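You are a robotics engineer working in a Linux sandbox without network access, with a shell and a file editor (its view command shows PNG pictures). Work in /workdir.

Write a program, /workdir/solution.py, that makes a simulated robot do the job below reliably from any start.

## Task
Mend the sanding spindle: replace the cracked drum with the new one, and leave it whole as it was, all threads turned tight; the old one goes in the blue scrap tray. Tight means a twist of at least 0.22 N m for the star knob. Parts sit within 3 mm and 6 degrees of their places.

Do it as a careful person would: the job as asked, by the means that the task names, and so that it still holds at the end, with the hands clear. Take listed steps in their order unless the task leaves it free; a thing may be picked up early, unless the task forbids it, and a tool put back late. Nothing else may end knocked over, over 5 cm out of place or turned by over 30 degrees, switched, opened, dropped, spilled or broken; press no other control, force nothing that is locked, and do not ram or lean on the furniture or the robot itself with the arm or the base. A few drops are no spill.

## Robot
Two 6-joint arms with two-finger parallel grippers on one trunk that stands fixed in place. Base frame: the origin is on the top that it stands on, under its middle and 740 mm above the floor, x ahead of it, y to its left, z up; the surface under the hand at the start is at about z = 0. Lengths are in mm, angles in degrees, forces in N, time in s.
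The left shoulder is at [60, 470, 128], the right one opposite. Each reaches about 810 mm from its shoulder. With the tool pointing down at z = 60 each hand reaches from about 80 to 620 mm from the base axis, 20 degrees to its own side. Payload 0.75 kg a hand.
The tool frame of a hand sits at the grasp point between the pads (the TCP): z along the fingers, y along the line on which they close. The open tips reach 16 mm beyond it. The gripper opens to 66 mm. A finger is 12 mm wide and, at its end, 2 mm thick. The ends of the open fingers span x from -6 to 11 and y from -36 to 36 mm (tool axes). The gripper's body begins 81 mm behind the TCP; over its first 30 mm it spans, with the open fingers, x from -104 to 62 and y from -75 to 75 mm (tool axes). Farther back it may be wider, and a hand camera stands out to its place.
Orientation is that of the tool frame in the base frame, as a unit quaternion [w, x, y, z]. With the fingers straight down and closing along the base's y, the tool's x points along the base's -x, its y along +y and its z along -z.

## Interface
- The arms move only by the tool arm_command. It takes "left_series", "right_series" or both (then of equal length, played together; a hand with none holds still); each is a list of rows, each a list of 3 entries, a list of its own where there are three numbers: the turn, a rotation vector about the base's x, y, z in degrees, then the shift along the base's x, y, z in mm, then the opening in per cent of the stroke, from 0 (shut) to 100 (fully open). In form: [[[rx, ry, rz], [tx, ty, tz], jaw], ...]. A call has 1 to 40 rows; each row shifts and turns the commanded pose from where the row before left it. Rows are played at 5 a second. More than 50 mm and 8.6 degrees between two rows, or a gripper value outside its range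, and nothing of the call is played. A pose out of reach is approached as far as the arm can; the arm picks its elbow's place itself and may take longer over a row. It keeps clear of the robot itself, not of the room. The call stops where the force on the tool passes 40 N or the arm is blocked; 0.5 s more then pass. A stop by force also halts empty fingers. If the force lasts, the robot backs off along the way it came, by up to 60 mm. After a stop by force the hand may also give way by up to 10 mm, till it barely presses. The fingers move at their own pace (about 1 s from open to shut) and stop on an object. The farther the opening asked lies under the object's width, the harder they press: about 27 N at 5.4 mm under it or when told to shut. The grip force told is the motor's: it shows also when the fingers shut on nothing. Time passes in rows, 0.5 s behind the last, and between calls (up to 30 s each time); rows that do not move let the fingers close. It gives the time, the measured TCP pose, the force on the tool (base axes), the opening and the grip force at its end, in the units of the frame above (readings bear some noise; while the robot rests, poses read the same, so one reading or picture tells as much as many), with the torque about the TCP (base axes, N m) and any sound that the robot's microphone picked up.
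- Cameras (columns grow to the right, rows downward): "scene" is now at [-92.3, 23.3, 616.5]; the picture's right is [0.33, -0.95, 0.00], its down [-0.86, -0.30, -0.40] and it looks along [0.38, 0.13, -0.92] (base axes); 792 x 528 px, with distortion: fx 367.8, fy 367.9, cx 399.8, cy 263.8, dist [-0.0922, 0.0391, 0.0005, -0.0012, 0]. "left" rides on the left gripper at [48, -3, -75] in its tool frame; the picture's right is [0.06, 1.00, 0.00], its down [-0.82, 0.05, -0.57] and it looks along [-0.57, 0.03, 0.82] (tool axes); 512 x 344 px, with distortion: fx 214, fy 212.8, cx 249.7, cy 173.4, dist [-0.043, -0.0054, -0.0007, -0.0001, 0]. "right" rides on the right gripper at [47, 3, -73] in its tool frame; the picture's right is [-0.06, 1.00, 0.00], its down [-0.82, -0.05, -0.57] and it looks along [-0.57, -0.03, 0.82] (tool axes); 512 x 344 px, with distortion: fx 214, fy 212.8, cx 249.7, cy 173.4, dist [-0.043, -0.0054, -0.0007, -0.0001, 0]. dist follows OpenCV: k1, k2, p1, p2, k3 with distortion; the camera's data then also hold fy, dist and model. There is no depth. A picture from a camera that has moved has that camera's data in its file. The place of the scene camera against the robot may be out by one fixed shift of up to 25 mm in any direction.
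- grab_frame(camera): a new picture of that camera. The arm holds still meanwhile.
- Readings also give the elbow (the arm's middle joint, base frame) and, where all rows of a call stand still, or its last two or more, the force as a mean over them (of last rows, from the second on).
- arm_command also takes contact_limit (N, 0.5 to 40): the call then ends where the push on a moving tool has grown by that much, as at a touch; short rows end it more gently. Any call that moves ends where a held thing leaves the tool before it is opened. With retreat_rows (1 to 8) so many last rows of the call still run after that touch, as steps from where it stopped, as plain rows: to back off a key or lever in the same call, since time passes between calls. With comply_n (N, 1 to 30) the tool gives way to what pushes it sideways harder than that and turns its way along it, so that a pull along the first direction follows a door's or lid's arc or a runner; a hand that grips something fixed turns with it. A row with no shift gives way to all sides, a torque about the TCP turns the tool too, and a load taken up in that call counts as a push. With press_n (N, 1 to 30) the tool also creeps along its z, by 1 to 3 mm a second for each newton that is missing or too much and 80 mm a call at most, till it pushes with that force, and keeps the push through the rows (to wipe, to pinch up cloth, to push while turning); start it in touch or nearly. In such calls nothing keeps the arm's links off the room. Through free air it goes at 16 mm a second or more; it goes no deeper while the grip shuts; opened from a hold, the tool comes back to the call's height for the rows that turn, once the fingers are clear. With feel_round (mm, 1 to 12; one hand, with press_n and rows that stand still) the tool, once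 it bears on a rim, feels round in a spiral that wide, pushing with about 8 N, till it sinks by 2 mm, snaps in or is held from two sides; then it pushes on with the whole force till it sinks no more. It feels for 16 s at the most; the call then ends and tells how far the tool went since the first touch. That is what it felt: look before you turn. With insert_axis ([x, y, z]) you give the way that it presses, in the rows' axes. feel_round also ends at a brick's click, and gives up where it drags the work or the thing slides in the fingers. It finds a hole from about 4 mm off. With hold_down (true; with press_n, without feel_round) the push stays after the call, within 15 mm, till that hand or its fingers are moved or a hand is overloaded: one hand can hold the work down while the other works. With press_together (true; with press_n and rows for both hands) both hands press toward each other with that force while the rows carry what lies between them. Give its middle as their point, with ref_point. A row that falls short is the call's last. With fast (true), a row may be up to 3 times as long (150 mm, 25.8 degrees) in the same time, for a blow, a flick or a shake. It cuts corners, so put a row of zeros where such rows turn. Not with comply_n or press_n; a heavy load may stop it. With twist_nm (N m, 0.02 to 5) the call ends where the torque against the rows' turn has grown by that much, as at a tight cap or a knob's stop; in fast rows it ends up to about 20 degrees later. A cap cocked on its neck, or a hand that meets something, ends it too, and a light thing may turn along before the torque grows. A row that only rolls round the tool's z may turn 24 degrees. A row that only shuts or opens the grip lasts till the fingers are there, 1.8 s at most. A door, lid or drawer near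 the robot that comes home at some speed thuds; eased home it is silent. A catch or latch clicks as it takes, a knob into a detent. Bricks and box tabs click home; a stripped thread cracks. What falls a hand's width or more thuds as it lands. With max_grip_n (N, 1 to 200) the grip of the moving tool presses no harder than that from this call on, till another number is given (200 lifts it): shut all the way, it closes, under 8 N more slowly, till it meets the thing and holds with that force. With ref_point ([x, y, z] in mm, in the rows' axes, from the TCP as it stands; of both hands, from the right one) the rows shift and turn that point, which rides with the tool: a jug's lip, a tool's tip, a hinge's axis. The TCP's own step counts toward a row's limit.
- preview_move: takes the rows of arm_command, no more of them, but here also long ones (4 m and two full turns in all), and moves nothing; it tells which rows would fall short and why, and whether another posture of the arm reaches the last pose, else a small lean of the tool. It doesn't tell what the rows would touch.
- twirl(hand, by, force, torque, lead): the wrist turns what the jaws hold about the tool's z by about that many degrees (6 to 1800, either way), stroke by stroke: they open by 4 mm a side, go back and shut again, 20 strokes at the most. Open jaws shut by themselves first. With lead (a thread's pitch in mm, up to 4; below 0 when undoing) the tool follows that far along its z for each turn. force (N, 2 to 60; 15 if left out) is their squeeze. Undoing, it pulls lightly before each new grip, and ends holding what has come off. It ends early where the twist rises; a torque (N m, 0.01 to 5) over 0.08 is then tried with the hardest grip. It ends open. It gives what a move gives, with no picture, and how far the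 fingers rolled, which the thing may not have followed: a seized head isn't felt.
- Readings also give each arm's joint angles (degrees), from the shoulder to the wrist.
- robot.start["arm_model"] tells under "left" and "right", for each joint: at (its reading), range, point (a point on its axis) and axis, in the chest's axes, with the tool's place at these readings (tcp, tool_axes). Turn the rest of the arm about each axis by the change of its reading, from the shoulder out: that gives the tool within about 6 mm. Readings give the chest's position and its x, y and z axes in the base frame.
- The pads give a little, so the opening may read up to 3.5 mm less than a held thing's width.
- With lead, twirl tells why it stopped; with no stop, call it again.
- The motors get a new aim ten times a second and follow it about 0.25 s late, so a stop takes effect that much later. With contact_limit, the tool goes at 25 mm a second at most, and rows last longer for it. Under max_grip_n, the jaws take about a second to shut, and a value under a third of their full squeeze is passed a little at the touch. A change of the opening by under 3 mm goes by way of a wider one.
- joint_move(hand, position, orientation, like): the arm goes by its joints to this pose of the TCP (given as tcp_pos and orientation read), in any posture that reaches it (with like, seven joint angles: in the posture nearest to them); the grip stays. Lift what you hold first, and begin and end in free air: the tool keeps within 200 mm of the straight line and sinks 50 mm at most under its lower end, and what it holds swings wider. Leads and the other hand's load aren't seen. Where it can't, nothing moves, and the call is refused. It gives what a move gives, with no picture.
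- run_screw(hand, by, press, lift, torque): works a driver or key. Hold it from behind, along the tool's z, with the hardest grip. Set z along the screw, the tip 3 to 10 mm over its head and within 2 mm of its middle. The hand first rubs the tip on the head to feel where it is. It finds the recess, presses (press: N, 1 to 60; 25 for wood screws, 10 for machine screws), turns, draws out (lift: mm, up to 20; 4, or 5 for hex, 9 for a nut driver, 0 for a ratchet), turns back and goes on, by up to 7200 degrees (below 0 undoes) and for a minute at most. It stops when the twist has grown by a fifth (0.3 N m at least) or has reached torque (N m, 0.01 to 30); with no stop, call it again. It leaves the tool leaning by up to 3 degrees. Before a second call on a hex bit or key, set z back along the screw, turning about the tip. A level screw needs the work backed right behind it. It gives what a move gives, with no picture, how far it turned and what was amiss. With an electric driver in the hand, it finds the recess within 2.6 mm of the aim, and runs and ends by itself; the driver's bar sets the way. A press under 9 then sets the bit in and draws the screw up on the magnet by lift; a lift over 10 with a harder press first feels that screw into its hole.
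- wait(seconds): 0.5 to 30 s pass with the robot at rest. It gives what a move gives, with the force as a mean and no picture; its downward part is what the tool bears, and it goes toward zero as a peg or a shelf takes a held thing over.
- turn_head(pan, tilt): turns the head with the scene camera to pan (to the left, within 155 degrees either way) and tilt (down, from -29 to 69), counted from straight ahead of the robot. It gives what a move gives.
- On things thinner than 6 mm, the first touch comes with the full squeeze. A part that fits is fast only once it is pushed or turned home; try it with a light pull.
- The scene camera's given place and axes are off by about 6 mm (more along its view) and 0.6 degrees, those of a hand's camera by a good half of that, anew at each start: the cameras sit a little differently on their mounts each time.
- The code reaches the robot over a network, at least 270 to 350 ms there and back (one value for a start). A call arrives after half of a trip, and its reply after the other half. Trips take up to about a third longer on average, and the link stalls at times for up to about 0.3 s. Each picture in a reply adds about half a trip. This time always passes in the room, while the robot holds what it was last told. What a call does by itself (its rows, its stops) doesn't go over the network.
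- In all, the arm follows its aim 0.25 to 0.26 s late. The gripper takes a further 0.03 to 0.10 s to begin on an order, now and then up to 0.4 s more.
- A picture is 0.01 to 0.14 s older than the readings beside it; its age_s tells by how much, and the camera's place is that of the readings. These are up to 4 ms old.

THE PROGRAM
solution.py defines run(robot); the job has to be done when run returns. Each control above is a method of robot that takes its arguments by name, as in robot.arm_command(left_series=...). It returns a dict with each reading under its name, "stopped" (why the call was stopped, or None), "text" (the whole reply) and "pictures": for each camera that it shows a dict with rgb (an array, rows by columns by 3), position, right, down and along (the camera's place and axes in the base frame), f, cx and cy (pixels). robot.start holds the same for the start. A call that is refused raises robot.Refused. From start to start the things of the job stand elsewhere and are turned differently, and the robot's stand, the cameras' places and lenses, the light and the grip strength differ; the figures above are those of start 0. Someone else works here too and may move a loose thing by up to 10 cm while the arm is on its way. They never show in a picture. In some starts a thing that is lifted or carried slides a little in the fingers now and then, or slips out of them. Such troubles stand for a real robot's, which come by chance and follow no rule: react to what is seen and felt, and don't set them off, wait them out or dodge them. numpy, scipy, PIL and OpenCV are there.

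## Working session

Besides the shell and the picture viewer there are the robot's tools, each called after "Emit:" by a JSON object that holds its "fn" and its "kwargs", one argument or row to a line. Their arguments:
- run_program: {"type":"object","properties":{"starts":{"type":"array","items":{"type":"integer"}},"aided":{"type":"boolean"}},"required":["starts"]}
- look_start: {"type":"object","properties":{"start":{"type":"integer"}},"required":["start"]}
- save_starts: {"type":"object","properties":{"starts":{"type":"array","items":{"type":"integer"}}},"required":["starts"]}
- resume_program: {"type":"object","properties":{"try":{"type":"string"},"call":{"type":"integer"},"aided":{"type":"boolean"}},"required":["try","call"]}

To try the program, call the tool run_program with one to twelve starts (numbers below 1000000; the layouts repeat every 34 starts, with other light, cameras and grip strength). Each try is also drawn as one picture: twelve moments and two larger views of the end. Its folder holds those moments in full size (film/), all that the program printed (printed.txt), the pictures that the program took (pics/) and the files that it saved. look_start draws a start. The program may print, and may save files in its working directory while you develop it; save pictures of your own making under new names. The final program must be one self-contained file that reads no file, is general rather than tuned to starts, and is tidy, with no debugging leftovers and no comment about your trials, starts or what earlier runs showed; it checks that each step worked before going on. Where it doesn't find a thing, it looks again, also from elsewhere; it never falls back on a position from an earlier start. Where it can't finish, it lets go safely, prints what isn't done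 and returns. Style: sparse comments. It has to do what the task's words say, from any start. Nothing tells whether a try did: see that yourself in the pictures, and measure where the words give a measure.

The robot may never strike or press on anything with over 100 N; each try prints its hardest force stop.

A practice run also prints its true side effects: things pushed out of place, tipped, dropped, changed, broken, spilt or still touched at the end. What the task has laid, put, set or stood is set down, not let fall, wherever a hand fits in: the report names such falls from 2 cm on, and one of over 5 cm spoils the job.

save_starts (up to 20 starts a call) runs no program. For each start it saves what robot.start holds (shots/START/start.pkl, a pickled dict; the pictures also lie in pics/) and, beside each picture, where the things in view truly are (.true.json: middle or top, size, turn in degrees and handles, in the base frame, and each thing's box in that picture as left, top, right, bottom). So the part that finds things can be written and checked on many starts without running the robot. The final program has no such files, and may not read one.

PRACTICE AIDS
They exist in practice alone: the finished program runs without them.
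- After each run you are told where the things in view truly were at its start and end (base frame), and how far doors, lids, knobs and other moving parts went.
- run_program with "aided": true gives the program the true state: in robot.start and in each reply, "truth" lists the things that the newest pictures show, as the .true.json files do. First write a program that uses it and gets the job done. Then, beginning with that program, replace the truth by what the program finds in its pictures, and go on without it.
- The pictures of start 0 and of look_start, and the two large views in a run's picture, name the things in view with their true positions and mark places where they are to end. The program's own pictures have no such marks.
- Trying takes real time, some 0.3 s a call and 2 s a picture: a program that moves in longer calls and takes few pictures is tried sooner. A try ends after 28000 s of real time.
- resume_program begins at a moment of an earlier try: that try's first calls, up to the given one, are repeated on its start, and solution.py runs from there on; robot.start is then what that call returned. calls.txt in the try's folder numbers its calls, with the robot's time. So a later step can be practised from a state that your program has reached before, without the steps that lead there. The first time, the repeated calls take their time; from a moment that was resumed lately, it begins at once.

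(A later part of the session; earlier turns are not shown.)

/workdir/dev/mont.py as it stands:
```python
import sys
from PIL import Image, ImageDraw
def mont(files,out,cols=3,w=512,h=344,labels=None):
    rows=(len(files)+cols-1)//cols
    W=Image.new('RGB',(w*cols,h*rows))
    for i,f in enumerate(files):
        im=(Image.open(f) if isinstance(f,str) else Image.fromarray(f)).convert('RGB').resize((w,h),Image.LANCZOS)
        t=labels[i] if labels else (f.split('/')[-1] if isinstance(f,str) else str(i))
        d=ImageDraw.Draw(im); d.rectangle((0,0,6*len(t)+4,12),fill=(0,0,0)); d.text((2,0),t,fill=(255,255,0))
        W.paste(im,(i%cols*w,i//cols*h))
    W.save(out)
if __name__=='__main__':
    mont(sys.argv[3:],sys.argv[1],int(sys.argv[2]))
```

View /tmp/a.png

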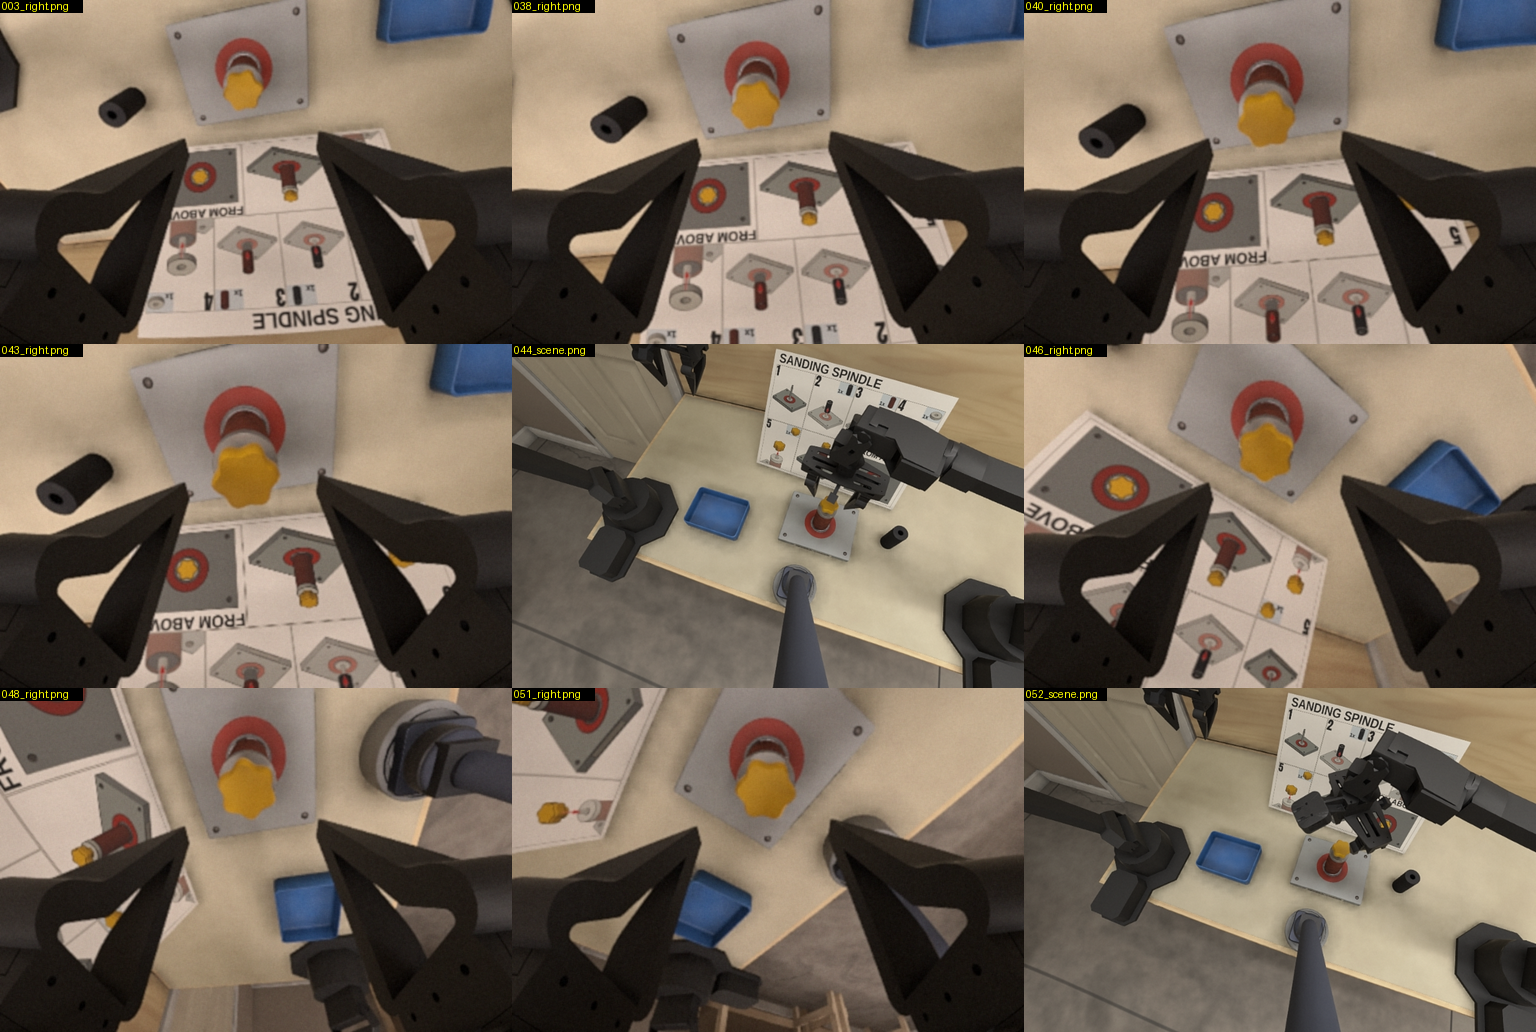

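```bash
cd /workdir; cat > dev/cam0.py <<'EOF'
import numpy as np, cv2, pickle, json
from scipy.spatial.transform import Rotation as Rot
from scipy.optimize import least_squares
from scipy import ndimage as ndi
np.set_printoptions(precision=2, suppress=True, linewidth=200)
class Cam:
    def __init__(s,p):
        s.rgb=p['rgb']; s.t=np.array(p['position'],float)
        R=np.array([p['right'],p['down'],p['along']],float).T
        u,_,v=np.linalg.svd(R); s.R=u@v
        s.K=np.array([[p['f'],0,p['cx']],[0,p.get('fy',p['f']),p['cy']],[0,0,1.]]); s.d=np.array(p.get('dist',[0]*5),float)
    def proj(s,P,R=None,t=None):
        R=s.R if R is None else R; t=s.t if t is None else t
        q=(np.asarray(P,float)-t)@R; x=q[...,0]/q[...,2]; y=q[...,1]/q[...,2]
        k1,k2,p1,p2,k3=s.d; r=x*x+y*y; g=1+r*(k1+r*(k2+r*k3))
        return np.stack([s.K[0,0]*(x*g+2*p1*x*y+p2*(r+2*x*x))+s.K[0,2], s.K[1,1]*(y*g+p1*(r+2*y*y)+2*p2*x*y)+s.K[1,2]],-1)
    def ray(s,uv):
        n=cv2.undistortPointsIter(np.asarray(uv,float).reshape(-1,1,2),s.K,s.d,None,None,(3,30,1e-9)).reshape(-1,2)
        return np.c_[n,np.ones(len(n))]@s.R.T
    def plane(s,uv,z):
        r=s.ray(uv); return s.t+r*((z-s.t[2])/r[:,2:3])
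    def ortho(s,c,z,half,res):
        g=np.arange(-half,half+1e-6,res); Y,X=np.meshgrid(-g,-g)
        P=np.stack([X+c[0],Y+c[1],np.full_like(X,z)],-1); uv=s.proj(P).astype(np.float32)
        return cv2.remap(s.rgb,uv[...,0],uv[...,1],cv2.INTER_CUBIC)
def shot(s):
    d=pickle.load(open(f'/workdir/shots/{s}/start.pkl','rb')); th={}
    for c in ['scene','left','right']:
        for t in json.load(open(f'/workdir/shots/{s}/pics/000_{c}.true.json'))['things']: th[t['name']]=t
    return d,th
EOF
cat > /tmp/t.py <<'EOF'
import sys; sys.path.insert(0,'/workdir/dev')
from cam0 import *
from mont import mont
ims=[]
for s in (0,1,8,12,21,30,31,33):
    d,th=shot(s); c=Cam(d['pictures']['scene']); print(c.K[0],c.d, Cam(d['pictures']['right']).K[0],Cam(d['pictures']['right']).d)
    im=c.ortho(th['star knob']['centre'],16,100,0.5).copy()
    for k in range(0,401,40): im[k,::4]=0; im[::4,k]=0
    ims.append(im)
mont(ims,'/tmp/a.png',4,401,401)
for s in range(34):
    d,th=shot(s)
    for h in ('right',):
        c=Cam(d['pictures'][h]); q=d[h+'_orientation']; R=Rot.from_quat([q[1],q[2],q[3],q[0]]).as_matrix()
        if s<8: print(s,(c.t-d[h+'_tcp_pos'])@R,(R.T@c.R).T.ravel())
EOF
python3 /tmp/t.py
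```

```text
[367.8   0.  399.8] [-0.09  0.04  0.   -0.    0.  ] [214.    0.  249.7] [-0.04 -0.01 -0.   -0.    0.  ]
[399.9   0.  399.8] [-0.09  0.04  0.   -0.    0.  ] [214.    0.  249.7] [-0.04 -0.01 -0.   -0.    0.  ]
[429.5   0.  399.8] [-0.09  0.04  0.   -0.    0.  ] [214.    0.  249.7] [-0.04 -0.01 -0.   -0.    0.  ]
[379.7   0.  399.8] [-0.09  0.04  0.   -0.    0.  ] [214.    0.  249.7] [-0.04 -0.01 -0.   -0.    0.  ]
[395.6   0.  399.8] [-0.09  0.04  0.   -0.    0.  ] [214.    0.  249.7] [-0.04 -0.01 -0.   -0.    0.  ]
[430.4   0.  399.8] [-0.09  0.04  0.   -0.    0.  ] [214.    0.  249.7] [-0.04 -0.01 -0.   -0.    0.  ]
[397.6   0.  399.8] [-0.09  0.04  0.   -0.    0.  ] [214.    0.  249.7] [-0.04 -0.01 -0.   -0.    0.  ]
[368.3   0.  399.8] [-0.09  0.04  0.   -0.    0.  ] [214.    0.  249.7] [-0.04 -0.01 -0.   -0.    0.  ]
0 [ 47.42   2.39 -73.76] [-0.06  1.    0.   -0.82 -0.05 -0.57 -0.57 -0.04  0.82]
1 [ 47.04   3.03 -75.17] [-0.06  1.    0.   -0.82 -0.05 -0.57 -0.57 -0.03  0.82]
2 [ 47.08   3.38 -75.27] [-0.06  1.    0.   -0.82 -0.05 -0.57 -0.57 -0.03  0.82]
3 [ 48.34   2.23 -75.36] [-0.06  1.   -0.   -0.82 -0.05 -0.58 -0.57 -0.03  0.82]
4 [ 47.44   3.29 -74.87] [-0.06  1.   -0.   -0.82 -0.05 -0.58 -0.58 -0.03  0.82]
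5 [ 48.68   2.79 -74.75] [-0.06  1.    0.   -0.82 -0.05 -0.57 -0.57 -0.04  0.82]
6 [ 48.38   3.23 -75.27] [-0.06  1.    0.   -0.82 -0.05 -0.57 -0.57 -0.03  0.82]
7 [ 47.89   2.08 -75.15] [-0.06  1.   -0.   -0.82 -0.05 -0.57 -0.57 -0.03  0.82]
```

View /tmp/a.png

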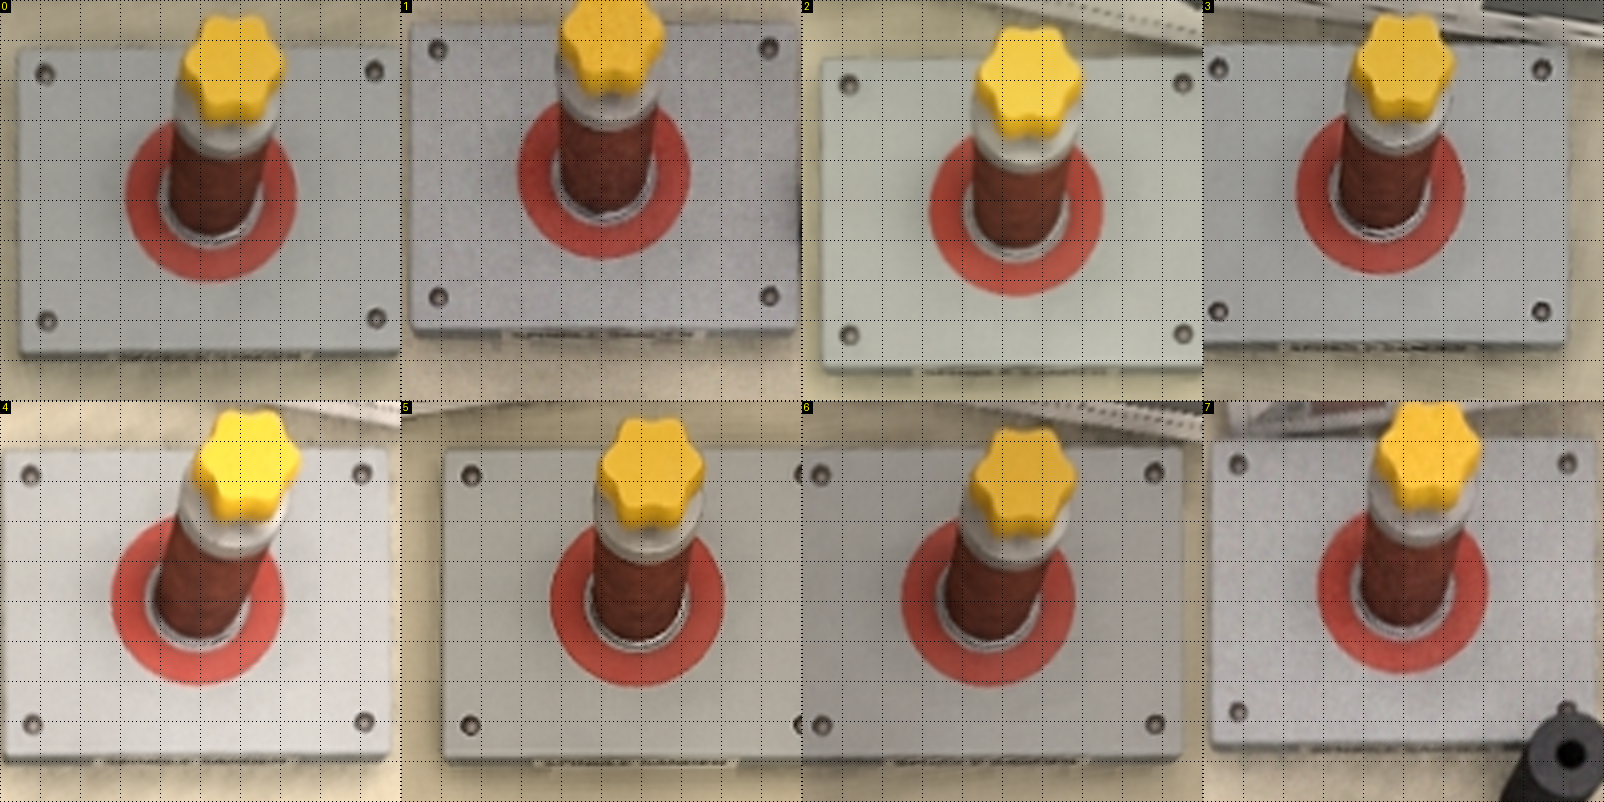

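```bash
cd /workdir; cat > dev/v1.py <<'EOF'
import numpy as np, cv2
from scipy.spatial.transform import Rotation as Rot
from scipy.optimize import least_squares
from scipy import ndimage as ndi
PLATE_Z=16.; RING_R=43.
SCREWS=np.array([[62,82,0],[62,-82,0],[-62,-82,0],[-62,82,0.]])
def pose(R=np.eye(3),p=(0,0,0)):
    T=np.eye(4); T[:3,:3]=R; T[:3,3]=p; return T
def turn(v): return Rot.from_rotvec(v,degrees=True).as_matrix()
def rotvec(R): return Rot.from_matrix(R).as_rotvec(degrees=True)
def apply(T,P): return np.asarray(P,float)@T[:3,:3].T+T[:3,3]
inv=np.linalg.inv
def nudge(T,x): return pose(turn(x[:3])@T[:3,:3],T[:3,3]+x[3:6])
class View:
    def __init__(s,p):
        s.rgb=np.asarray(p['rgb'])[...,:3]; s.img=s.rgb.astype(np.float32)
        u,_,v=np.linalg.svd(np.array([p['right'],p['down'],p['along']],float).T)
        s.read=pose(u@v,p['position']); s.T=s.read.copy()
        s.K=np.array([[p['f'],0,p['cx']],[0,p.get('fy',p['f']),p['cy']],[0,0,1.]]); s.dist=np.array(p.get('dist',[0]*5),float)
        s.h,s.w=s.rgb.shape[:2]
        r,g,b=np.moveaxis(s.img,2,0); s.grey=(r+g+b)/3
        s.red=(r-g)/(r+g+20)
    def project(s,P,T=None):
        T=s.T if T is None else T
        q=(np.asarray(P,float)-T[:3,3])@T[:3,:3]; z=np.maximum(q[...,2],1e-3); x=q[...,0]/z; y=q[...,1]/z
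        k1,k2,p1,p2,k3=s.dist; r=np.minimum(x*x+y*y,3.2); g=1+r*(k1+r*(k2+r*k3))
        return np.stack([s.K[0,0]*(x*g+2*p1*x*y+p2*(r+2*x*x))+s.K[0,2], s.K[1,1]*(y*g+p1*(r+2*y*y)+2*p2*x*y)+s.K[1,2]],-1)
    def rays(s,uv):
        n=cv2.undistortPointsIter(np.asarray(uv,float).reshape(-1,1,2),s.K,s.dist,None,None,(3,30,1e-9)).reshape(-1,2)
        return np.c_[n,np.ones(len(n))]@s.T[:3,:3].T
    def on_level(s,uv,z):
        r=s.rays(uv); return s.T[:3,3]+r*((z-s.T[2,3])/r[:,2:3])
    def inside(s,uv,m=2): return (uv[...,0]>=m)&(uv[...,0]<=s.w-1-m)&(uv[...,1]>=m)&(uv[...,1]<=s.h-1-m)
    def sample(s,img,uv):
        uv=np.clip(uv,-1e4,1e4).astype(np.float32)
        return cv2.remap(img,uv[...,0],uv[...,1],cv2.INTER_CUBIC,borderMode=cv2.BORDER_REPLICATE)
    def plan(s,img,c,half,res):
        g=np.arange(-half,half+1e-6,res); X,Y=np.meshgrid(g,g,indexing='ij')
        P=np.stack([X,Y,0*X],-1)+c; uv=s.project(P)
        return s.sample(img,uv),P,s.inside(uv,0)
def disc(r0,r1,res,half):
    g=np.arange(-half,half+1e-6,res); d=np.hypot(*np.meshgrid(g,g))
    return (np.clip((d-r0)/res+.5,0,1) if r0>0 else 1)*np.clip((r1-d)/res+.5,0,1)
def edges(view,img,uv,n,reach,sign):
    t=np.arange(-reach-1.5,reach+1.51,.25)
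    prof=view.sample(img,uv[:,None]+n[:,None]*t[None,:,None])
    g=ndi.gaussian_filter1d(prof,3,axis=1,order=1)*4
    g=np.abs(g) if sign==0 else g*sign
    k=np.argmax(g[:,6:-6],1)+6; i=np.arange(len(uv))
    a,b,c=g[i,k-1],g[i,k],g[i,k+1]
    off=t[k]+.25*np.clip(.5*(a-c)/np.minimum(a-2*b+c,-1e-9),-1,1)
    ok=(b>=a)&(b>=c)&view.inside(uv+n*off[:,None],3)
    side=lambda d: prof[i,np.clip(k+d,0,len(t)-1)]
    return uv+n*off[:,None],np.where(ok,b,0),side(-10),side(10)
def find_ring(view,c,half):
    res=2.; red,P,ok=view.plan(view.red,np.r_[c[:2],PLATE_Z],half+56,res)
    m=np.clip((red-.12)/.1,0,1)*ok
    a=disc(29,41,res,56); b=disc(46,56,res,56)
    sc=cv2.filter2D(m.astype(np.float32),-1,a/a.sum()-b/b.sum(),borderType=cv2.BORDER_CONSTANT)[28:-28,28:-28]
    i,j=np.unravel_index(sc.argmax(),sc.shape); return P[28+i,28+j],sc[i,j]
def find_screws(view,pts,reach):
    res=.5; out=[]
    tpl=1-.6*disc(0,5,res,9)+.3*disc(0,2,res,9); tpl=ndi.gaussian_filter(tpl,1.5).astype(np.float32)
    for k,c in enumerate(pts):
        g,P,ok=view.plan(view.grey,c,reach+9,res)
        sc=cv2.matchTemplate(g,tpl,cv2.TM_CCOEFF_NORMED)
        sc[~ndi.minimum_filter(ok,23)[18:-18,18:-18]]=-1
        i,j=np.unravel_index(sc.argmax(),sc.shape)
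        if sc[i,j]<.7 or not(0<i<len(sc)-1 and 0<j<len(sc)-1) or sc[i-1:i+2,j-1:j+2].min()<0: continue
        f=lambda a,b,c:.5*(a-c)/(a-2*b+c)
        q=P[i+18,j+18]+res*np.array([f(*sc[i-1:i+2,j]),f(*sc[i,j-1:j+2]),0])
        out.append((k,view.project(q),sc[i,j]))
    return out
def fit_plate(view,plate,search=40,sig=(4,30)):
    T0=view.T.copy(); c=apply(plate,[0,0,PLATE_Z])
    q,sc=find_ring(view,c,search)
    if sc<.2: return None
    view.T[:3,3]+=c-q
    a=np.radians(np.arange(0,360,5.)); u=np.c_[np.cos(a),np.sin(a),0*a]
    ring=c+RING_R*u; S=apply(plate,SCREWS+[0,0,PLATE_Z])
    for reach,sr in ((6,12),(3,10),(2,4)):
        uv=view.project(ring); n=view.project(ring+u)-uv; tg=view.project(ring+np.cross([0,0,1],u))-uv
        nn=np.c_[tg[:,1],-tg[:,0]]; nn/=np.linalg.norm(nn,axis=1)[:,None]; nn*=np.sign((nn*n).sum(1))[:,None]
        e,st,i,o=edges(view,view.red,uv,nn,reach,-1)
        ok=(st>.02)&(i>.15)&(o<.15)&(view.sample(view.grey,(e+3*nn)[None])[0]>60)
        sc=find_screws(view,S,sr); ks=[k for k,_,_ in sc]; su=np.array([p for _,p,_ in sc]).reshape(-1,2)
        def res(x):
            T=nudge(T0,x)
            return np.r_[((view.project(ring[ok],T)-e[ok])*nn[ok]).sum(1)/.5,((view.project(S[ks],T)-su)/.25).ravel(),x[:3]/sig[0],x[3:]/sig[1]]
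        x0=np.r_[rotvec(view.T[:3,:3]@T0[:3,:3].T),view.T[:3,3]-T0[:3,3]]
        r=least_squares(res,x0,loss='soft_l1',f_scale=2); view.T=nudge(T0,r.x)
    n=ok.sum(); cov=inv(r.jac.T@r.jac)
    return dict(n=n,ks=ks,sc=[round(float(s),2) for _,_,s in sc],ring=(r.fun[:n]*.5),scr=r.fun[n:-6]*.25,x=r.x,sd=np.sqrt(np.diag(cov)),e=e[ok],su=su)
EOF
cat > /tmp/t.py <<'EOF'
import sys; sys.path.insert(0,'/workdir/dev')
from cam0 import shot
from v1 import *
import pickle
np.set_printoptions(precision=2, suppress=True, linewidth=200)
xs=[];rr=[]
for s in range(34):
    d,th=shot(s); v=View(d['pictures']['scene']); pl=pose(p=th['star knob']['centre'][:2]+[0])
    r=fit_plate(v,pl,40,(.6,15))
    rad=np.linalg.norm(v.on_level(r['e'],16)[:,:2]-pl[:2,3],axis=1)
    if s<8: print(s,r['n'],r['sc'],r['x'],r['ring'].std().round(2),r['scr'],rad.mean().round(2))
    xs.append(r['x']); rr.append(rad.mean())
print(np.mean(xs,0),np.std(xs,0),np.mean(rr))
log=pickle.load(open('/workdir/runs/003_start0/log.pkl','rb'))
for n,t,k,o in log:
    if 'right' in o.get('pictures',{}):
        v=View(o['pictures']['right']); pl=pose(p=[180,-20,0]); r=fit_plate(v,pl,40)
        rad=np.linalg.norm(v.on_level(r['e'],16)[:,:2]-pl[:2,3],axis=1)
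        print(v.read[:3,3],r['n'],r['sc'],r['x'],r['sd'],r['ring'].std().round(2),r['scr'],rad.mean().round(2))
EOF
python3 /tmp/t.py
```

```text
0 59 [0.95, 0.97, 0.98, 0.97] [ 0.17 -0.36 -0.38 -6.26  5.48 -0.15] 0.1 [ 0.37  0.14 -0.25 -0.   -0.24 -0.15  0.3  -0.  ] 42.7
1 58 [0.97, 0.96, 0.98, 0.97] [  0.15  -0.6   -0.14 -19.02   0.29  -4.94] 0.09 [ 0.36 -0.04 -0.3   0.08 -0.3  -0.07  0.28 -0.02] 42.72
2 58 [0.96, 0.95, 0.98, 0.96] [ -0.33  -0.22   0.04 -17.3   -3.19  -4.85] 0.1 [ 0.27  0.09 -0.16 -0.02 -0.22  0.04  0.26 -0.03] 42.81
3 58 [0.95, 0.94, 0.97, 0.95] [  0.21  -0.37  -0.51  -0.64   2.53 -11.69] 0.11 [ 0.23  0.   -0.16  0.06 -0.16 -0.03  0.2   0.05] 42.85
4 61 [0.95, 0.96, 0.98, 0.96] [ -0.42  -0.09  -0.07 -16.65  -2.17   7.02] 0.32 [ 0.27  0.11 -0.14 -0.17 -0.29 -0.04  0.17  0.02] 42.87
5 58 [0.96, 0.96, 0.98, 0.97] [  0.24  -0.07   0.16 -16.96  -2.61  14.81] 0.11 [ 0.13  0.07 -0.34 -0.04 -0.12 -0.02  0.22 -0.  ] 42.74
6 58 [0.95, 0.96, 0.97, 0.95] [  0.04  -0.18   0.5  -20.42  -5.08  11.05] 0.11 [ 0.21  0.04 -0.33  0.02 -0.1   0.03  0.15  0.02] 42.83
7 57 [0.95, 0.96, 0.98, 0.97] [  0.    -0.33   0.26 -10.45   4.66   9.19] 0.11 [ 0.3   0.12 -0.29 -0.   -0.32 -0.1   0.37 -0.1 ] 42.63
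[  0.08  -0.3   -0.01 -10.79   0.49  -0.01] [0.25 0.16 0.3  7.72 5.55 6.87] 42.742992045997106
[130.2 -18.  355.8] 53 [0.94, 0.94, 0.96, 0.98] [  1.1   -2.12  -6.48 -18.13  12.97  10.56] [0.6  0.65 0.13 3.98 3.82 1.21] 0.24 [-0.55  0.11  0.46 -0.06  0.14 -0.03 -0.44  0.12] 42.72
[131.1 -16.7 308.3] 51 [0.96, 0.96, 0.97, 0.97] [  1.08  -2.23  -6.37 -17.41  11.88   8.37] [0.46 0.49 0.11 2.6  2.56 0.88] 0.25 [-0.49  0.13  0.56 -0.04  0.03 -0.12 -0.42  0.07] 42.81
[131.4 -18.3 273.2] 51 [0.96, 0.91, 0.97] [  1.12  -1.35  -6.42 -12.78  10.98   9.1 ] [0.45 0.53 0.14 2.47 2.25 0.94] 0.21 [-0.64 -0.05  0.38  0.14  0.3  -0.04] 42.86
[133.4 -20.4 245.8] 50 [0.97] [  2.33  -1.48  -6.33 -13.3    5.25   8.66] [0.99 1.12 0.16 4.48 4.44 1.32] 0.15 [0.09 0.01] 42.98
[146.4 -53.3 279.6] 51 [0.96, 0.97, 0.96] [  0.66  -1.11  -6.2  -12.83   5.31   9.2 ] [0.5  0.59 0.14 2.88 2.49 0.94] 0.3 [-0.43  0.05  0.51  0.19 -0.4  -0.03] 42.86
[178.7 -67.1 276.3] 50 [0.95, 0.95] [-0.42 -1.11 -6.29 -9.28  4.65 11.56] [0.68 0.57 0.16 2.82 3.3  1.19] 0.32 [-0.23 -0.02  0.08 -0.18] 42.97
[210.4 -55.1 273.6] 48 [0.96, 0.97, 0.95] [ 1.03 -1.35 -6.48 -4.37 -3.54  9.54] [0.44 0.53 0.16 2.57 2.14 0.79] 0.17 [ 0.26 -0.05 -0.34  0.6   0.83 -0.01] 42.87
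```

```bash
cd /workdir; cat > /tmp/t.py <<'EOF'
import sys; sys.path.insert(0,'/workdir/dev')
from cam0 import shot
from v1 import *
from mont import mont
ims=[]
for s in range(8):
    d,th=shot(s)
    h='right' if s<6 else 'left'
    v=View(d['pictures'][h]); q=d[h+'_orientation']; T=pose(Rot.from_quat([q[1],q[2],q[3],q[0]]).as_matrix(),d[h+'_tcp_pos'])
    P=np.array([[x,y,16] for x in (-6,6) for y in (-35,-33,33,35)]+[[0,0,0]])
    uv=v.project(apply(T,P))
    im=(255*(v.rgb/255.)**.5).astype(np.uint8)[110:210,150:360]; im=cv2.resize(im,None,fx=4,fy=4,interpolation=cv2.INTER_CUBIC)
    for u in uv: cv2.circle(im,tuple(((u-[150,110]+.5)*4).astype(int)),2,(255,0,0),-1)
    ims.append(im)
mont(ims,'/tmp/a.png',2,840,400)
EOF
python3 /tmp/t.py
```

```text
(no output)
```

View /tmp/a.png

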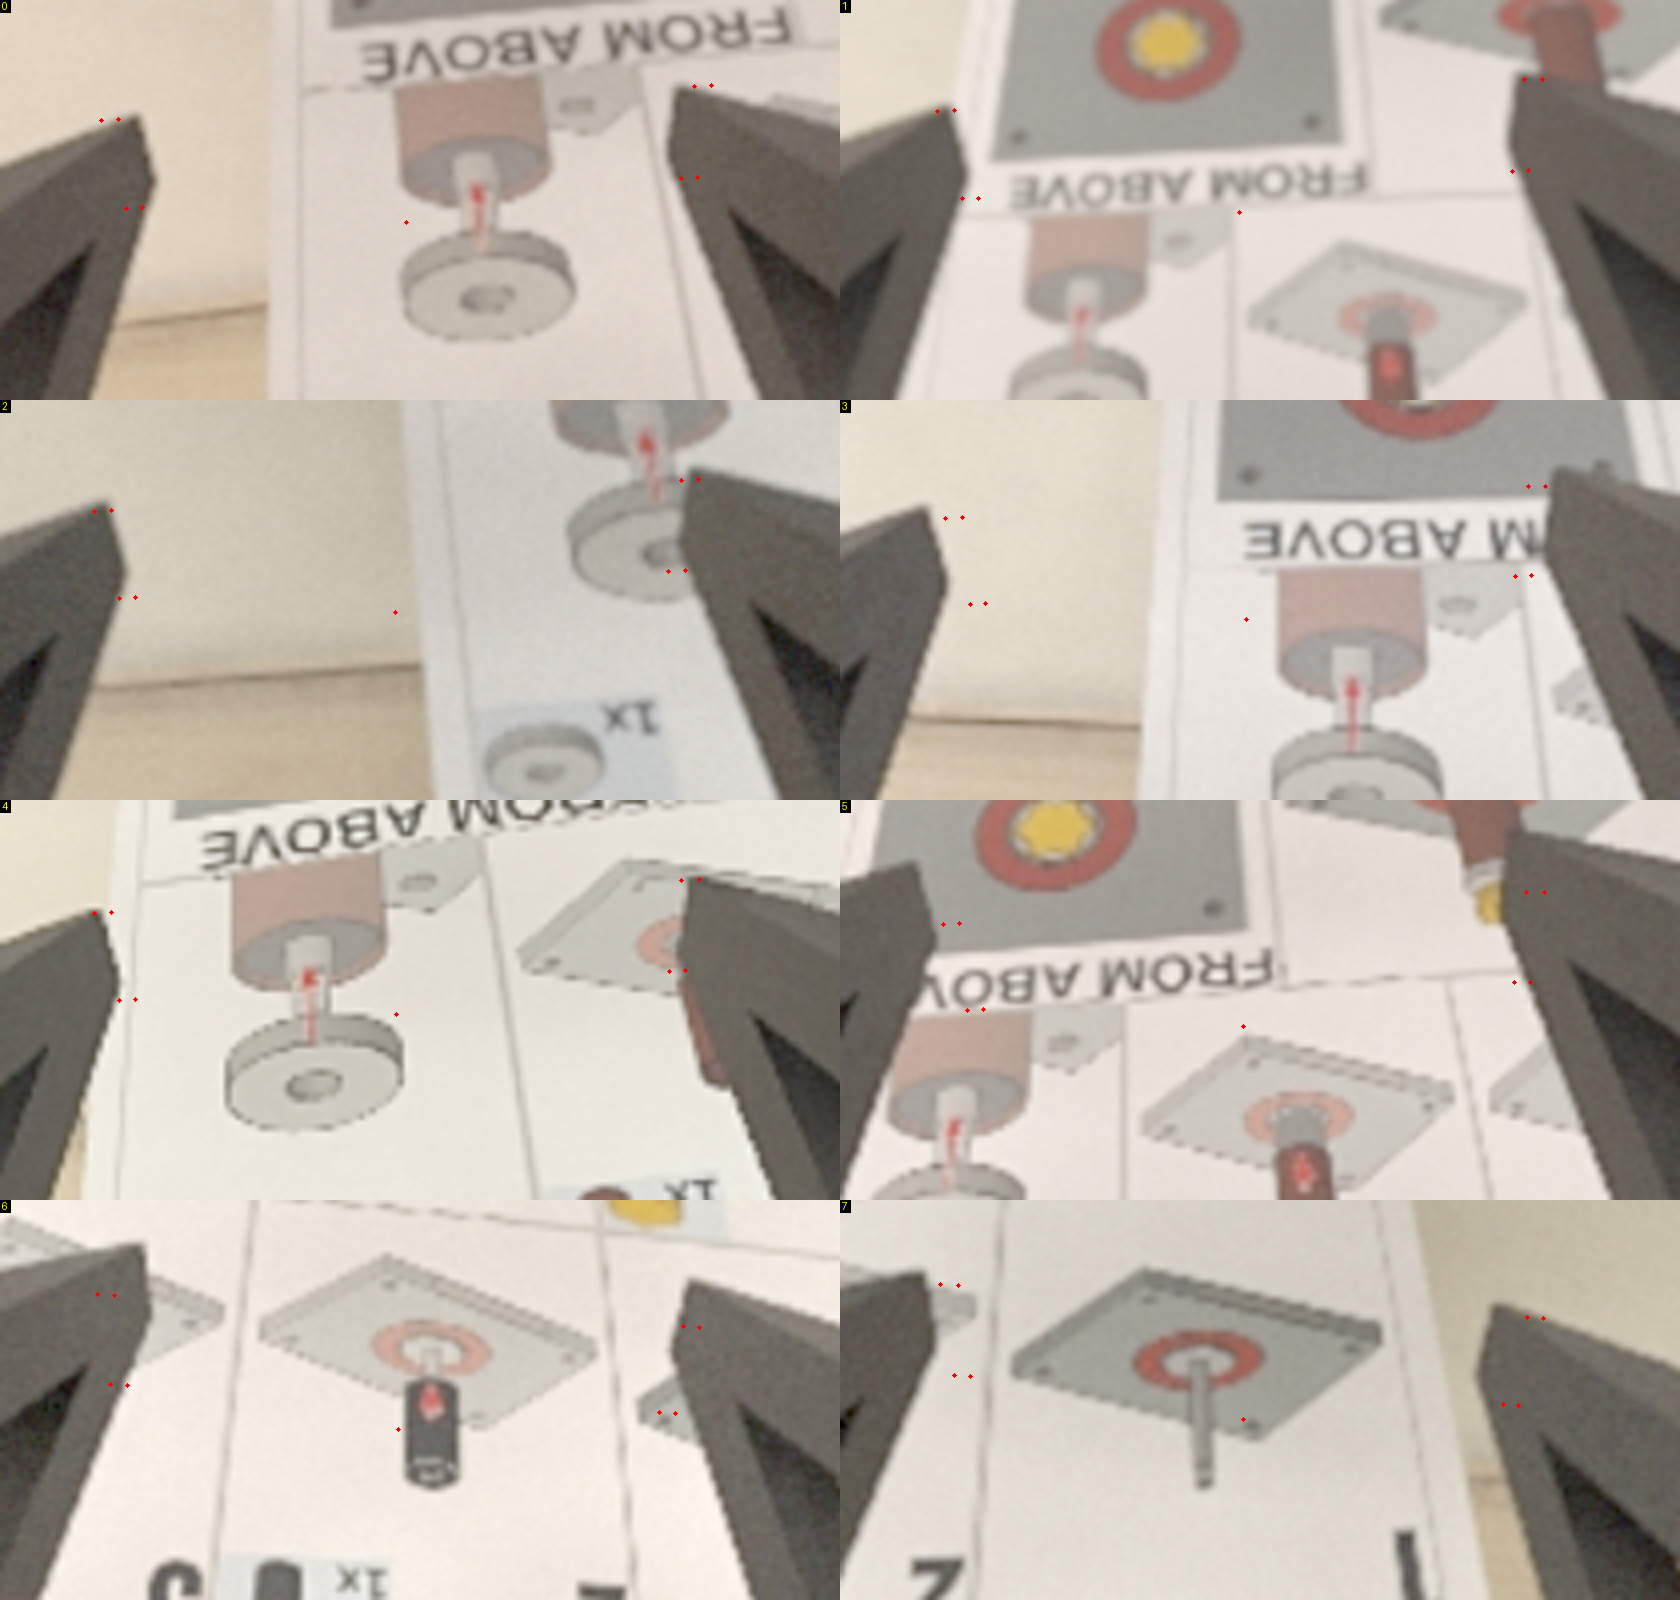

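```bash
cd /workdir; cat > /tmp/t.py <<'EOF'
import sys; sys.path.insert(0,'/workdir/dev')
from cam0 import shot
from v1 import *
np.set_printoptions(precision=2, suppress=True, linewidth=200)
views=[]
for s in range(34):
    d,th=shot(s)
    for h in ('left','right'):
        v=View(d['pictures'][h]); q=d[h+'_orientation']; T=pose(Rot.from_quat([q[1],q[2],q[3],q[0]]).as_matrix(),d[h+'_tcp_pos'])
        v.T=inv(T)@v.read; v.T0=v.T.copy(); v.hand=h; views.append(v)
for h in ('left','right'):
    t=np.array([v.T0[:3,3] for v in views if v.hand==h]); print(h,t.mean(0),t.std(0))
    t=np.array([rotvec(v.T0[:3,:3]) for v in views if v.hand==h]); print(h,t.mean(0),t.std(0))
def outline(m):
    a,b,k,ox,oy,th=m
    P=[];D=[];O=[]
    for sg in (-1,1):
        A=np.array([a,33,16.]);B=np.array([b,33,16.]);A2=A+[0,th,0]
        for p,q,o,ts in ((A,B,[0,-1,0],np.linspace(.25,.75,6)),(B,B+[k,0,-30],[0,-1,0],np.linspace(.1,1,12)),(A2,A2+[ox,oy,-30],[1,0,1],np.linspace(.08,.8,12))):
            for t in ts: P.append((p+t*(q-p))*[1,sg,1]); D.append((q-p)*[1,sg,1]/np.linalg.norm(q-p)); O.append(np.array(o)*[1,sg,1])
    return np.array(P),np.array(D),np.array(O,float)
def normals(v,P,D,O):
    uv=v.project(P); t=v.project(P+.1*D)-uv; n=np.c_[t[:,1],-t[:,0]]; n/=np.linalg.norm(n,axis=1)[:,None]
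    return uv,n*np.sign((n*(v.project(P+.1*O)-uv)).sum(1))[:,None]
m=np.array([4.5,-4.5,-3,4,13,1.])
P,D,O=outline(m)
g=np.arange(-9,9.1,1.); G=np.stack(np.meshgrid(g,g,g),-1).reshape(-1,3)
for v in views:
    uv,n=normals(v,P,D,O); U=v.project(P[None]-G[:,None]); L=np.clip(v.grey,0,90)
    sc=(v.sample(L,U+2*n)-v.sample(L,U-2*n)).mean(1); v.T[:3,3]+=G[sc.argmax()]; v.sc=sc.max()
for it in range(5):
    P,D,O=outline(m)
    for v in views:
        uv,n=normals(v,P,D,O); v.e,st,i,o=edges(v,v.grey,uv,n,4 if it<3 else 2,1); v.n=n; v.ok=(st>8)&(i<60)&(o>90)
    def res(x):
        P,_,_=outline(x[:6]); out=[]
        for k,v in enumerate(views):
            dt=x[6+3*k:9+3*k]; out.append((((v.project(P,pose(v.T0[:3,:3],v.T0[:3,3]+dt))-v.e)*v.n).sum(1))[v.ok]/.3); out.append(dt/3)
        return np.concatenate(out)
    r=least_squares(res,np.r_[m,np.ravel([v.T[:3,3]-v.T0[:3,3] for v in views])],loss='soft_l1',max_nfev=15)
    m=r.x[:6]
    for k,v in enumerate(views): v.T[:3,3]=v.T0[:3,3]+r.x[6+3*k:9+3*k]
    print(m,np.median(abs(r.fun))*.3)
dt=r.x[6:].reshape(-1,3); print(dt.mean(0),dt.std(0),dt[::2].mean(0),dt[1::2].mean(0))
t=np.array([v.T[:3,3] for v in views]); print(t[::2].mean(0),t[::2].std(0),t[1::2].mean(0),t[1::2].std(0))
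print([v.ok.sum() for v in views])
P,_,_=outline(m); R=np.array([np.where(v.ok,((v.project(P)-v.e)*v.n).sum(1),np.nan) for v in views]); print(np.nanmedian(R,0))
print(dt[:12])
EOF
time python3 /tmp/t.py
```

```text
left [ 47.97  -2.99 -74.99] [0.46 0.57 0.21]
left [-28.09 -26.42  83.61] [0.08 0.06 0.07]
right [ 47.83   2.79 -74.94] [0.77 0.62 0.7 ]
right [-26.84 -28.52  90.22] [0.06 0.07 0.07]
[ 5.17 -4.22 -4.98  5.42 14.48  2.09] 0.18812200575863214
[ 7.06 -2.86 -5.12  5.85 13.53  1.51] 0.194622221050225
[ 8.9  -1.02 -5.12  5.93 13.31  1.43] 0.18980077962507477
[ 8.93 -1.02 -5.13  5.9  13.39  1.34] 0.1870238397091736
[ 8.94 -1.02 -5.13  5.85 13.55  1.31] 0.18748267059534088
[ 0.15  0.2  -0.2 ] [2.71 1.95 3.78] [ 0.21  0.16 -0.12] [ 0.09  0.24 -0.28]
[ 48.19  -2.83 -75.11] [2.39 1.91 3.93] [ 47.92   3.03 -75.22] [2.63 1.85 3.19]
[np.int64(60), np.int64(60), np.int64(60), np.int64(52), np.int64(36), np.int64(58), np.int64(58), np.int64(55), np.int64(60), np.int64(51), np.int64(52), np.int64(51), np.int64(48), np.int64(49), np.int64(60), np.int64(51), np.int64(58), np.int64(56), np.int64(51), np.int64(52), np.int64(54), np.int64(57), np.int64(59), np.int64(44), np.int64(58), np.int64(58), np.int64(42), np.int64(54), np.int64(56), np.int64(56), np.int64(58), np.int64(56), np.int64(60), np.int64(57), np.int64(50), np.int64(48), np.int64(60), np.int64(57), np.int64(60), np.int64(48), np.int64(60), np.int64(56), np.int64(57), np.int64(57), np.int64(52), np.int64(50), np.int64(58), np.int64(58), np.int64(56), np.int64(40), np.int64(52), np.int64(54), np.int64(54), np.int64(52), np.int64(58), np.int64(60), np.int64(55), np.int64(59), np.int64(48), np.int64(54), np.int64(59), np.int64(50), np.int64(59), np.int64(47), np.int64(60), np.int64(48), np.int64(57), np.int64(58)]
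[ 0.05 -0.02  0.05  0.03  0.01  0.03  0.07  0.03  0.01 -0.    0.03  0.04  0.07 -0.01 -0.04 -0.05 -0.07 -0.07  0.05  0.04 -0.    0.08  0.11  0.03  0.12  0.1   0.06  0.07  0.09  0.16 -0.02 -0.1  -0.06
 -0.13 -0.13 -0.09 -0.05  0.   -0.06 -0.04  0.02  0.    0.02  0.    0.04  0.12  0.11  0.17  0.05 -0.03 -0.04 -0.06 -0.08 -0.07 -0.04 -0.1  -0.01 -0.02 -0.12 -0.11]
[[ 1.99  1.31  1.02]
 [ 5.75  0.04 -6.96]
 [-4.06  2.44  6.47]
 [ 2.54  0.58 -1.22]
 [-3.53  0.13  4.75]
 [ 1.15 -0.5   1.15]
 [-1.94  1.95  3.34]
 [-2.47  0.14  7.68]
 [ 1.15 -2.06 -2.13]
 [ 1.41  0.05  2.19]
 [-3.69  1.88  3.66]
 [-4.83  3.05 -0.18]]
real	0m38.660s
user	0m46.154s
sys	0m0.702s
```

```bash
cd /workdir; cat > dev/m1.py <<'EOF'
import pickle
np.set_printoptions(precision=2, suppress=True, linewidth=200)
DOWN=np.diag([-1.,1.,-1.])
def upright(yaw): return turn([0,0,yaw])@DOWN
def finger_outline():
    P,D,O=[],[],[]
    A=np.array([8.94,33,16.]);B=np.array([-1.02,33,16.]);A2=A+[0,1.31,0]
    for sg in (-1,1):
        for p,q,o,ts in ((A,B,[0,-1,0],np.linspace(.25,.75,6)),(B,B+[-5.13,0,-30],[0,-1,0],np.linspace(.1,1,12)),(A2,A2+[5.85,13.55,-30],[1,0,1],np.linspace(.08,.8,12))):
            for t in ts: P.append((p+t*(q-p))*[1,sg,1]); D.append((q-p)*[1,sg,1]/np.linalg.norm(q-p)); O.append(np.array(o)*[1,sg,1])
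    return np.array(P),np.array(D),np.array(O,float)
def normals(v,P,D,O,T=None):
    uv=v.project(P,T); t=v.project(P+.1*D,T)-uv; n=np.c_[t[:,1],-t[:,0]]; n/=np.linalg.norm(n,axis=1)[:,None]+1e-12
    return uv,n*np.sign((n*(v.project(P+.1*O,T)-uv)).sum(1))[:,None]
def fit_mount(v,T0):
    P,D,O=finger_outline(); T=T0.copy()
    g=np.arange(-12,12.1,1.2); G=np.stack(np.meshgrid(g,g,g),-1).reshape(-1,3)
    uv,n=normals(v,P,D,O,T); U=v.project(P[None]-G[:,None],T); L=np.clip(v.grey,0,90)
    T[:3,3]+=G[(v.sample(L,U+2*n)-v.sample(L,U-2*n)).mean(1).argmax()]
    for reach in (4,3,2):
        uv,n=normals(v,P,D,O,T); e,st,i,o=edges(v,v.grey,uv,n,reach,1); ok=(st>8)&(i<60)&(o>90)
        r=least_squares(lambda x:np.r_[((v.project(P,pose(T0[:3,:3],x))-e)*n).sum(1)[ok]/.3,(x-T0[:3,3])/4],T[:3,3],loss='soft_l1')
        T[:3,3]=r.x
    print('mount',T[:3,3],ok.sum(),np.median(abs(r.fun))*.3)
    return T
class X:
    def __init__(s,robot):
        s.r=robot; s.last=dict(robot.start); s.jaw={'left':100,'right':100}; s.log=[]
        s.err={h:np.zeros(6) for h in s.jaw}; s.mount={}; s.plate=None
    def read(s,h):
        q=s.last[h+'_orientation']; return pose(Rot.from_quat([q[1],q[2],q[3],q[0]]).as_matrix(),s.last[h+'_tcp_pos'])
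    def true(s,h): return nudge(s.read(h),s.err[h])
    def call(s,name,tag='',show=False,**k):
        o=getattr(s.r,name)(**k)
        s.last.update(o); s.log.append((name,tag,k,o,dict(s.last,pictures=None)))
        if show: print(name,tag,'\n   '+'\n   '.join(l for l in o['text'].split('\n') if not l.startswith(('left_','right_','chest','head'))))
        return o
    def rows(s,h,p,R,step=40,rstep=8):
        T=s.true(h); d=np.array(p)-T[:3,3]; E=turn(s.err[h][:3]); w=rotvec(E.T@R@s.read(h)[:3,:3].T)
        n=int(max(1,np.ceil(np.linalg.norm(d)/step),np.ceil(np.linalg.norm(w)/rstep)))
        return [[list(w/n),list(d/n),s.jaw[h]]]*n
    def go(s,h,p,R,show=False,step=40,**k):
        o=s.call('arm_command',show=show,**{h+'_series':s.rows(h,p,R,step)},**k)
        s.rep(h,p,R,o); return o
    def rep(s,h,p=None,R=None,o=None):
        T=s.true(h); o=s.last
        if p is None: p,R=T[:3,3],T[:3,:3]
        print(len(s.log),'t',o['time_s'],h,'at',T[:3,3],'err',T[:3,3]-p,rotvec(T[:3,:3]@R.T),'F',o[h+'_contact_force'],'M',o[h+'_moment'],'w',o[h+'_grip_width'],o[h+'_gripper_force'],o['stopped'])
    def rel(s,h,d,w=(0,0,0),n=1,show=False,**k):
        T=s.true(h)
        o=s.call('arm_command',show=show,**{h+'_series':[[list(np.array(w)/n),list(np.array(d)/n),s.jaw[h]]]*n},**k)
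        s.rep(h,T[:3,3]+d,turn(w)@T[:3,:3],o); return o
    def grip(s,h,j,**k):
        s.jaw[h]=j; return s.rel(h,[0,0,0],**k)
    def pic(s,c,tag=''):
        o=s.call('grab_frame',tag,camera=c); v=View(o['pictures'][c]); s.truth={t['name']:t for t in o.get('truth',[])}
        if c in s.mount: v.T=s.true(c)@s.mount[c]
        return v
    def calib(s,h):
        s.rel(h,[0,0,0]); v=s.pic(h,'calib'); s.mount[h]=fit_mount(v,inv(s.read(h))@v.read)
    def fix(s,h,tag='',search=40):
        v=s.pic(h,tag); r=fit_plate(v,s.plate,search,(4,30) if not s.err[h].any() else (1,4))
        if r is None: print('no plate'); return v
        T=v.T@inv(s.mount[h]); Rd=s.read(h); s.err[h]=np.r_[rotvec(T[:3,:3]@Rd[:3,:3].T),T[:3,3]-Rd[:3,3]]
        print('fix',tag,h,T[:3,3],rotvec(T[:3,:3]@DOWN.T),'err',s.err[h],r['n'],r['sc'])
        return v
    def tr(s,*names):
        for n in names:
            t=s.truth.get(n); print('   truth',n,t and (t['centre'],t['yaw'],t['tilt'],t['foot_top_z']))
    def save(s): pickle.dump(s.log,open('log.pkl','wb'))
EOF
cat > dev/e2.py <<'EOF'
def run(robot):
    x=X(robot); th={t['name']:t for t in robot.start['truth']}
    c=np.array(th['star knob']['centre'][:2]+[0.]); x.plate=pose(p=c)
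    try:
        x.go('left',[200,330,250],upright(-90))
        x.calib('left')
        x.go('left',c+[0,200,130],turn([-45,0,0])@upright(-90))
        x.pic('left')
        x.go('right',[150,-200,250],upright(60))
        x.calib('right')
        R=upright(60)
        x.go('right',c+[0,0,220],R); x.fix('right')
        x.go('right',c+[0,0,220],R); x.fix('right')
        x.go('right',c+[0,0,165],R); x.fix('right')
        x.go('right',c+[0,0,134],R,step=10); x.fix('right')
        x.go('right',c+[0,0,134],R,step=10); x.fix('right')
        x.pic('left'); x.pic('scene'); x.tr('star knob')
        for i in range(4):
            o=x.call('twirl',show=True,hand='right',by=-540,force=30,lead=-1.5); x.rep('right'); print(x.last['right_joint angles'])
            x.fix('right'); x.pic('left'); x.tr('star knob')
            if x.last['right_gripper_force']>5: break
    finally: x.save()
EOF
cat dev/v1.py dev/m1.py dev/e2.py > solution.py
```

```text
(no output)
```

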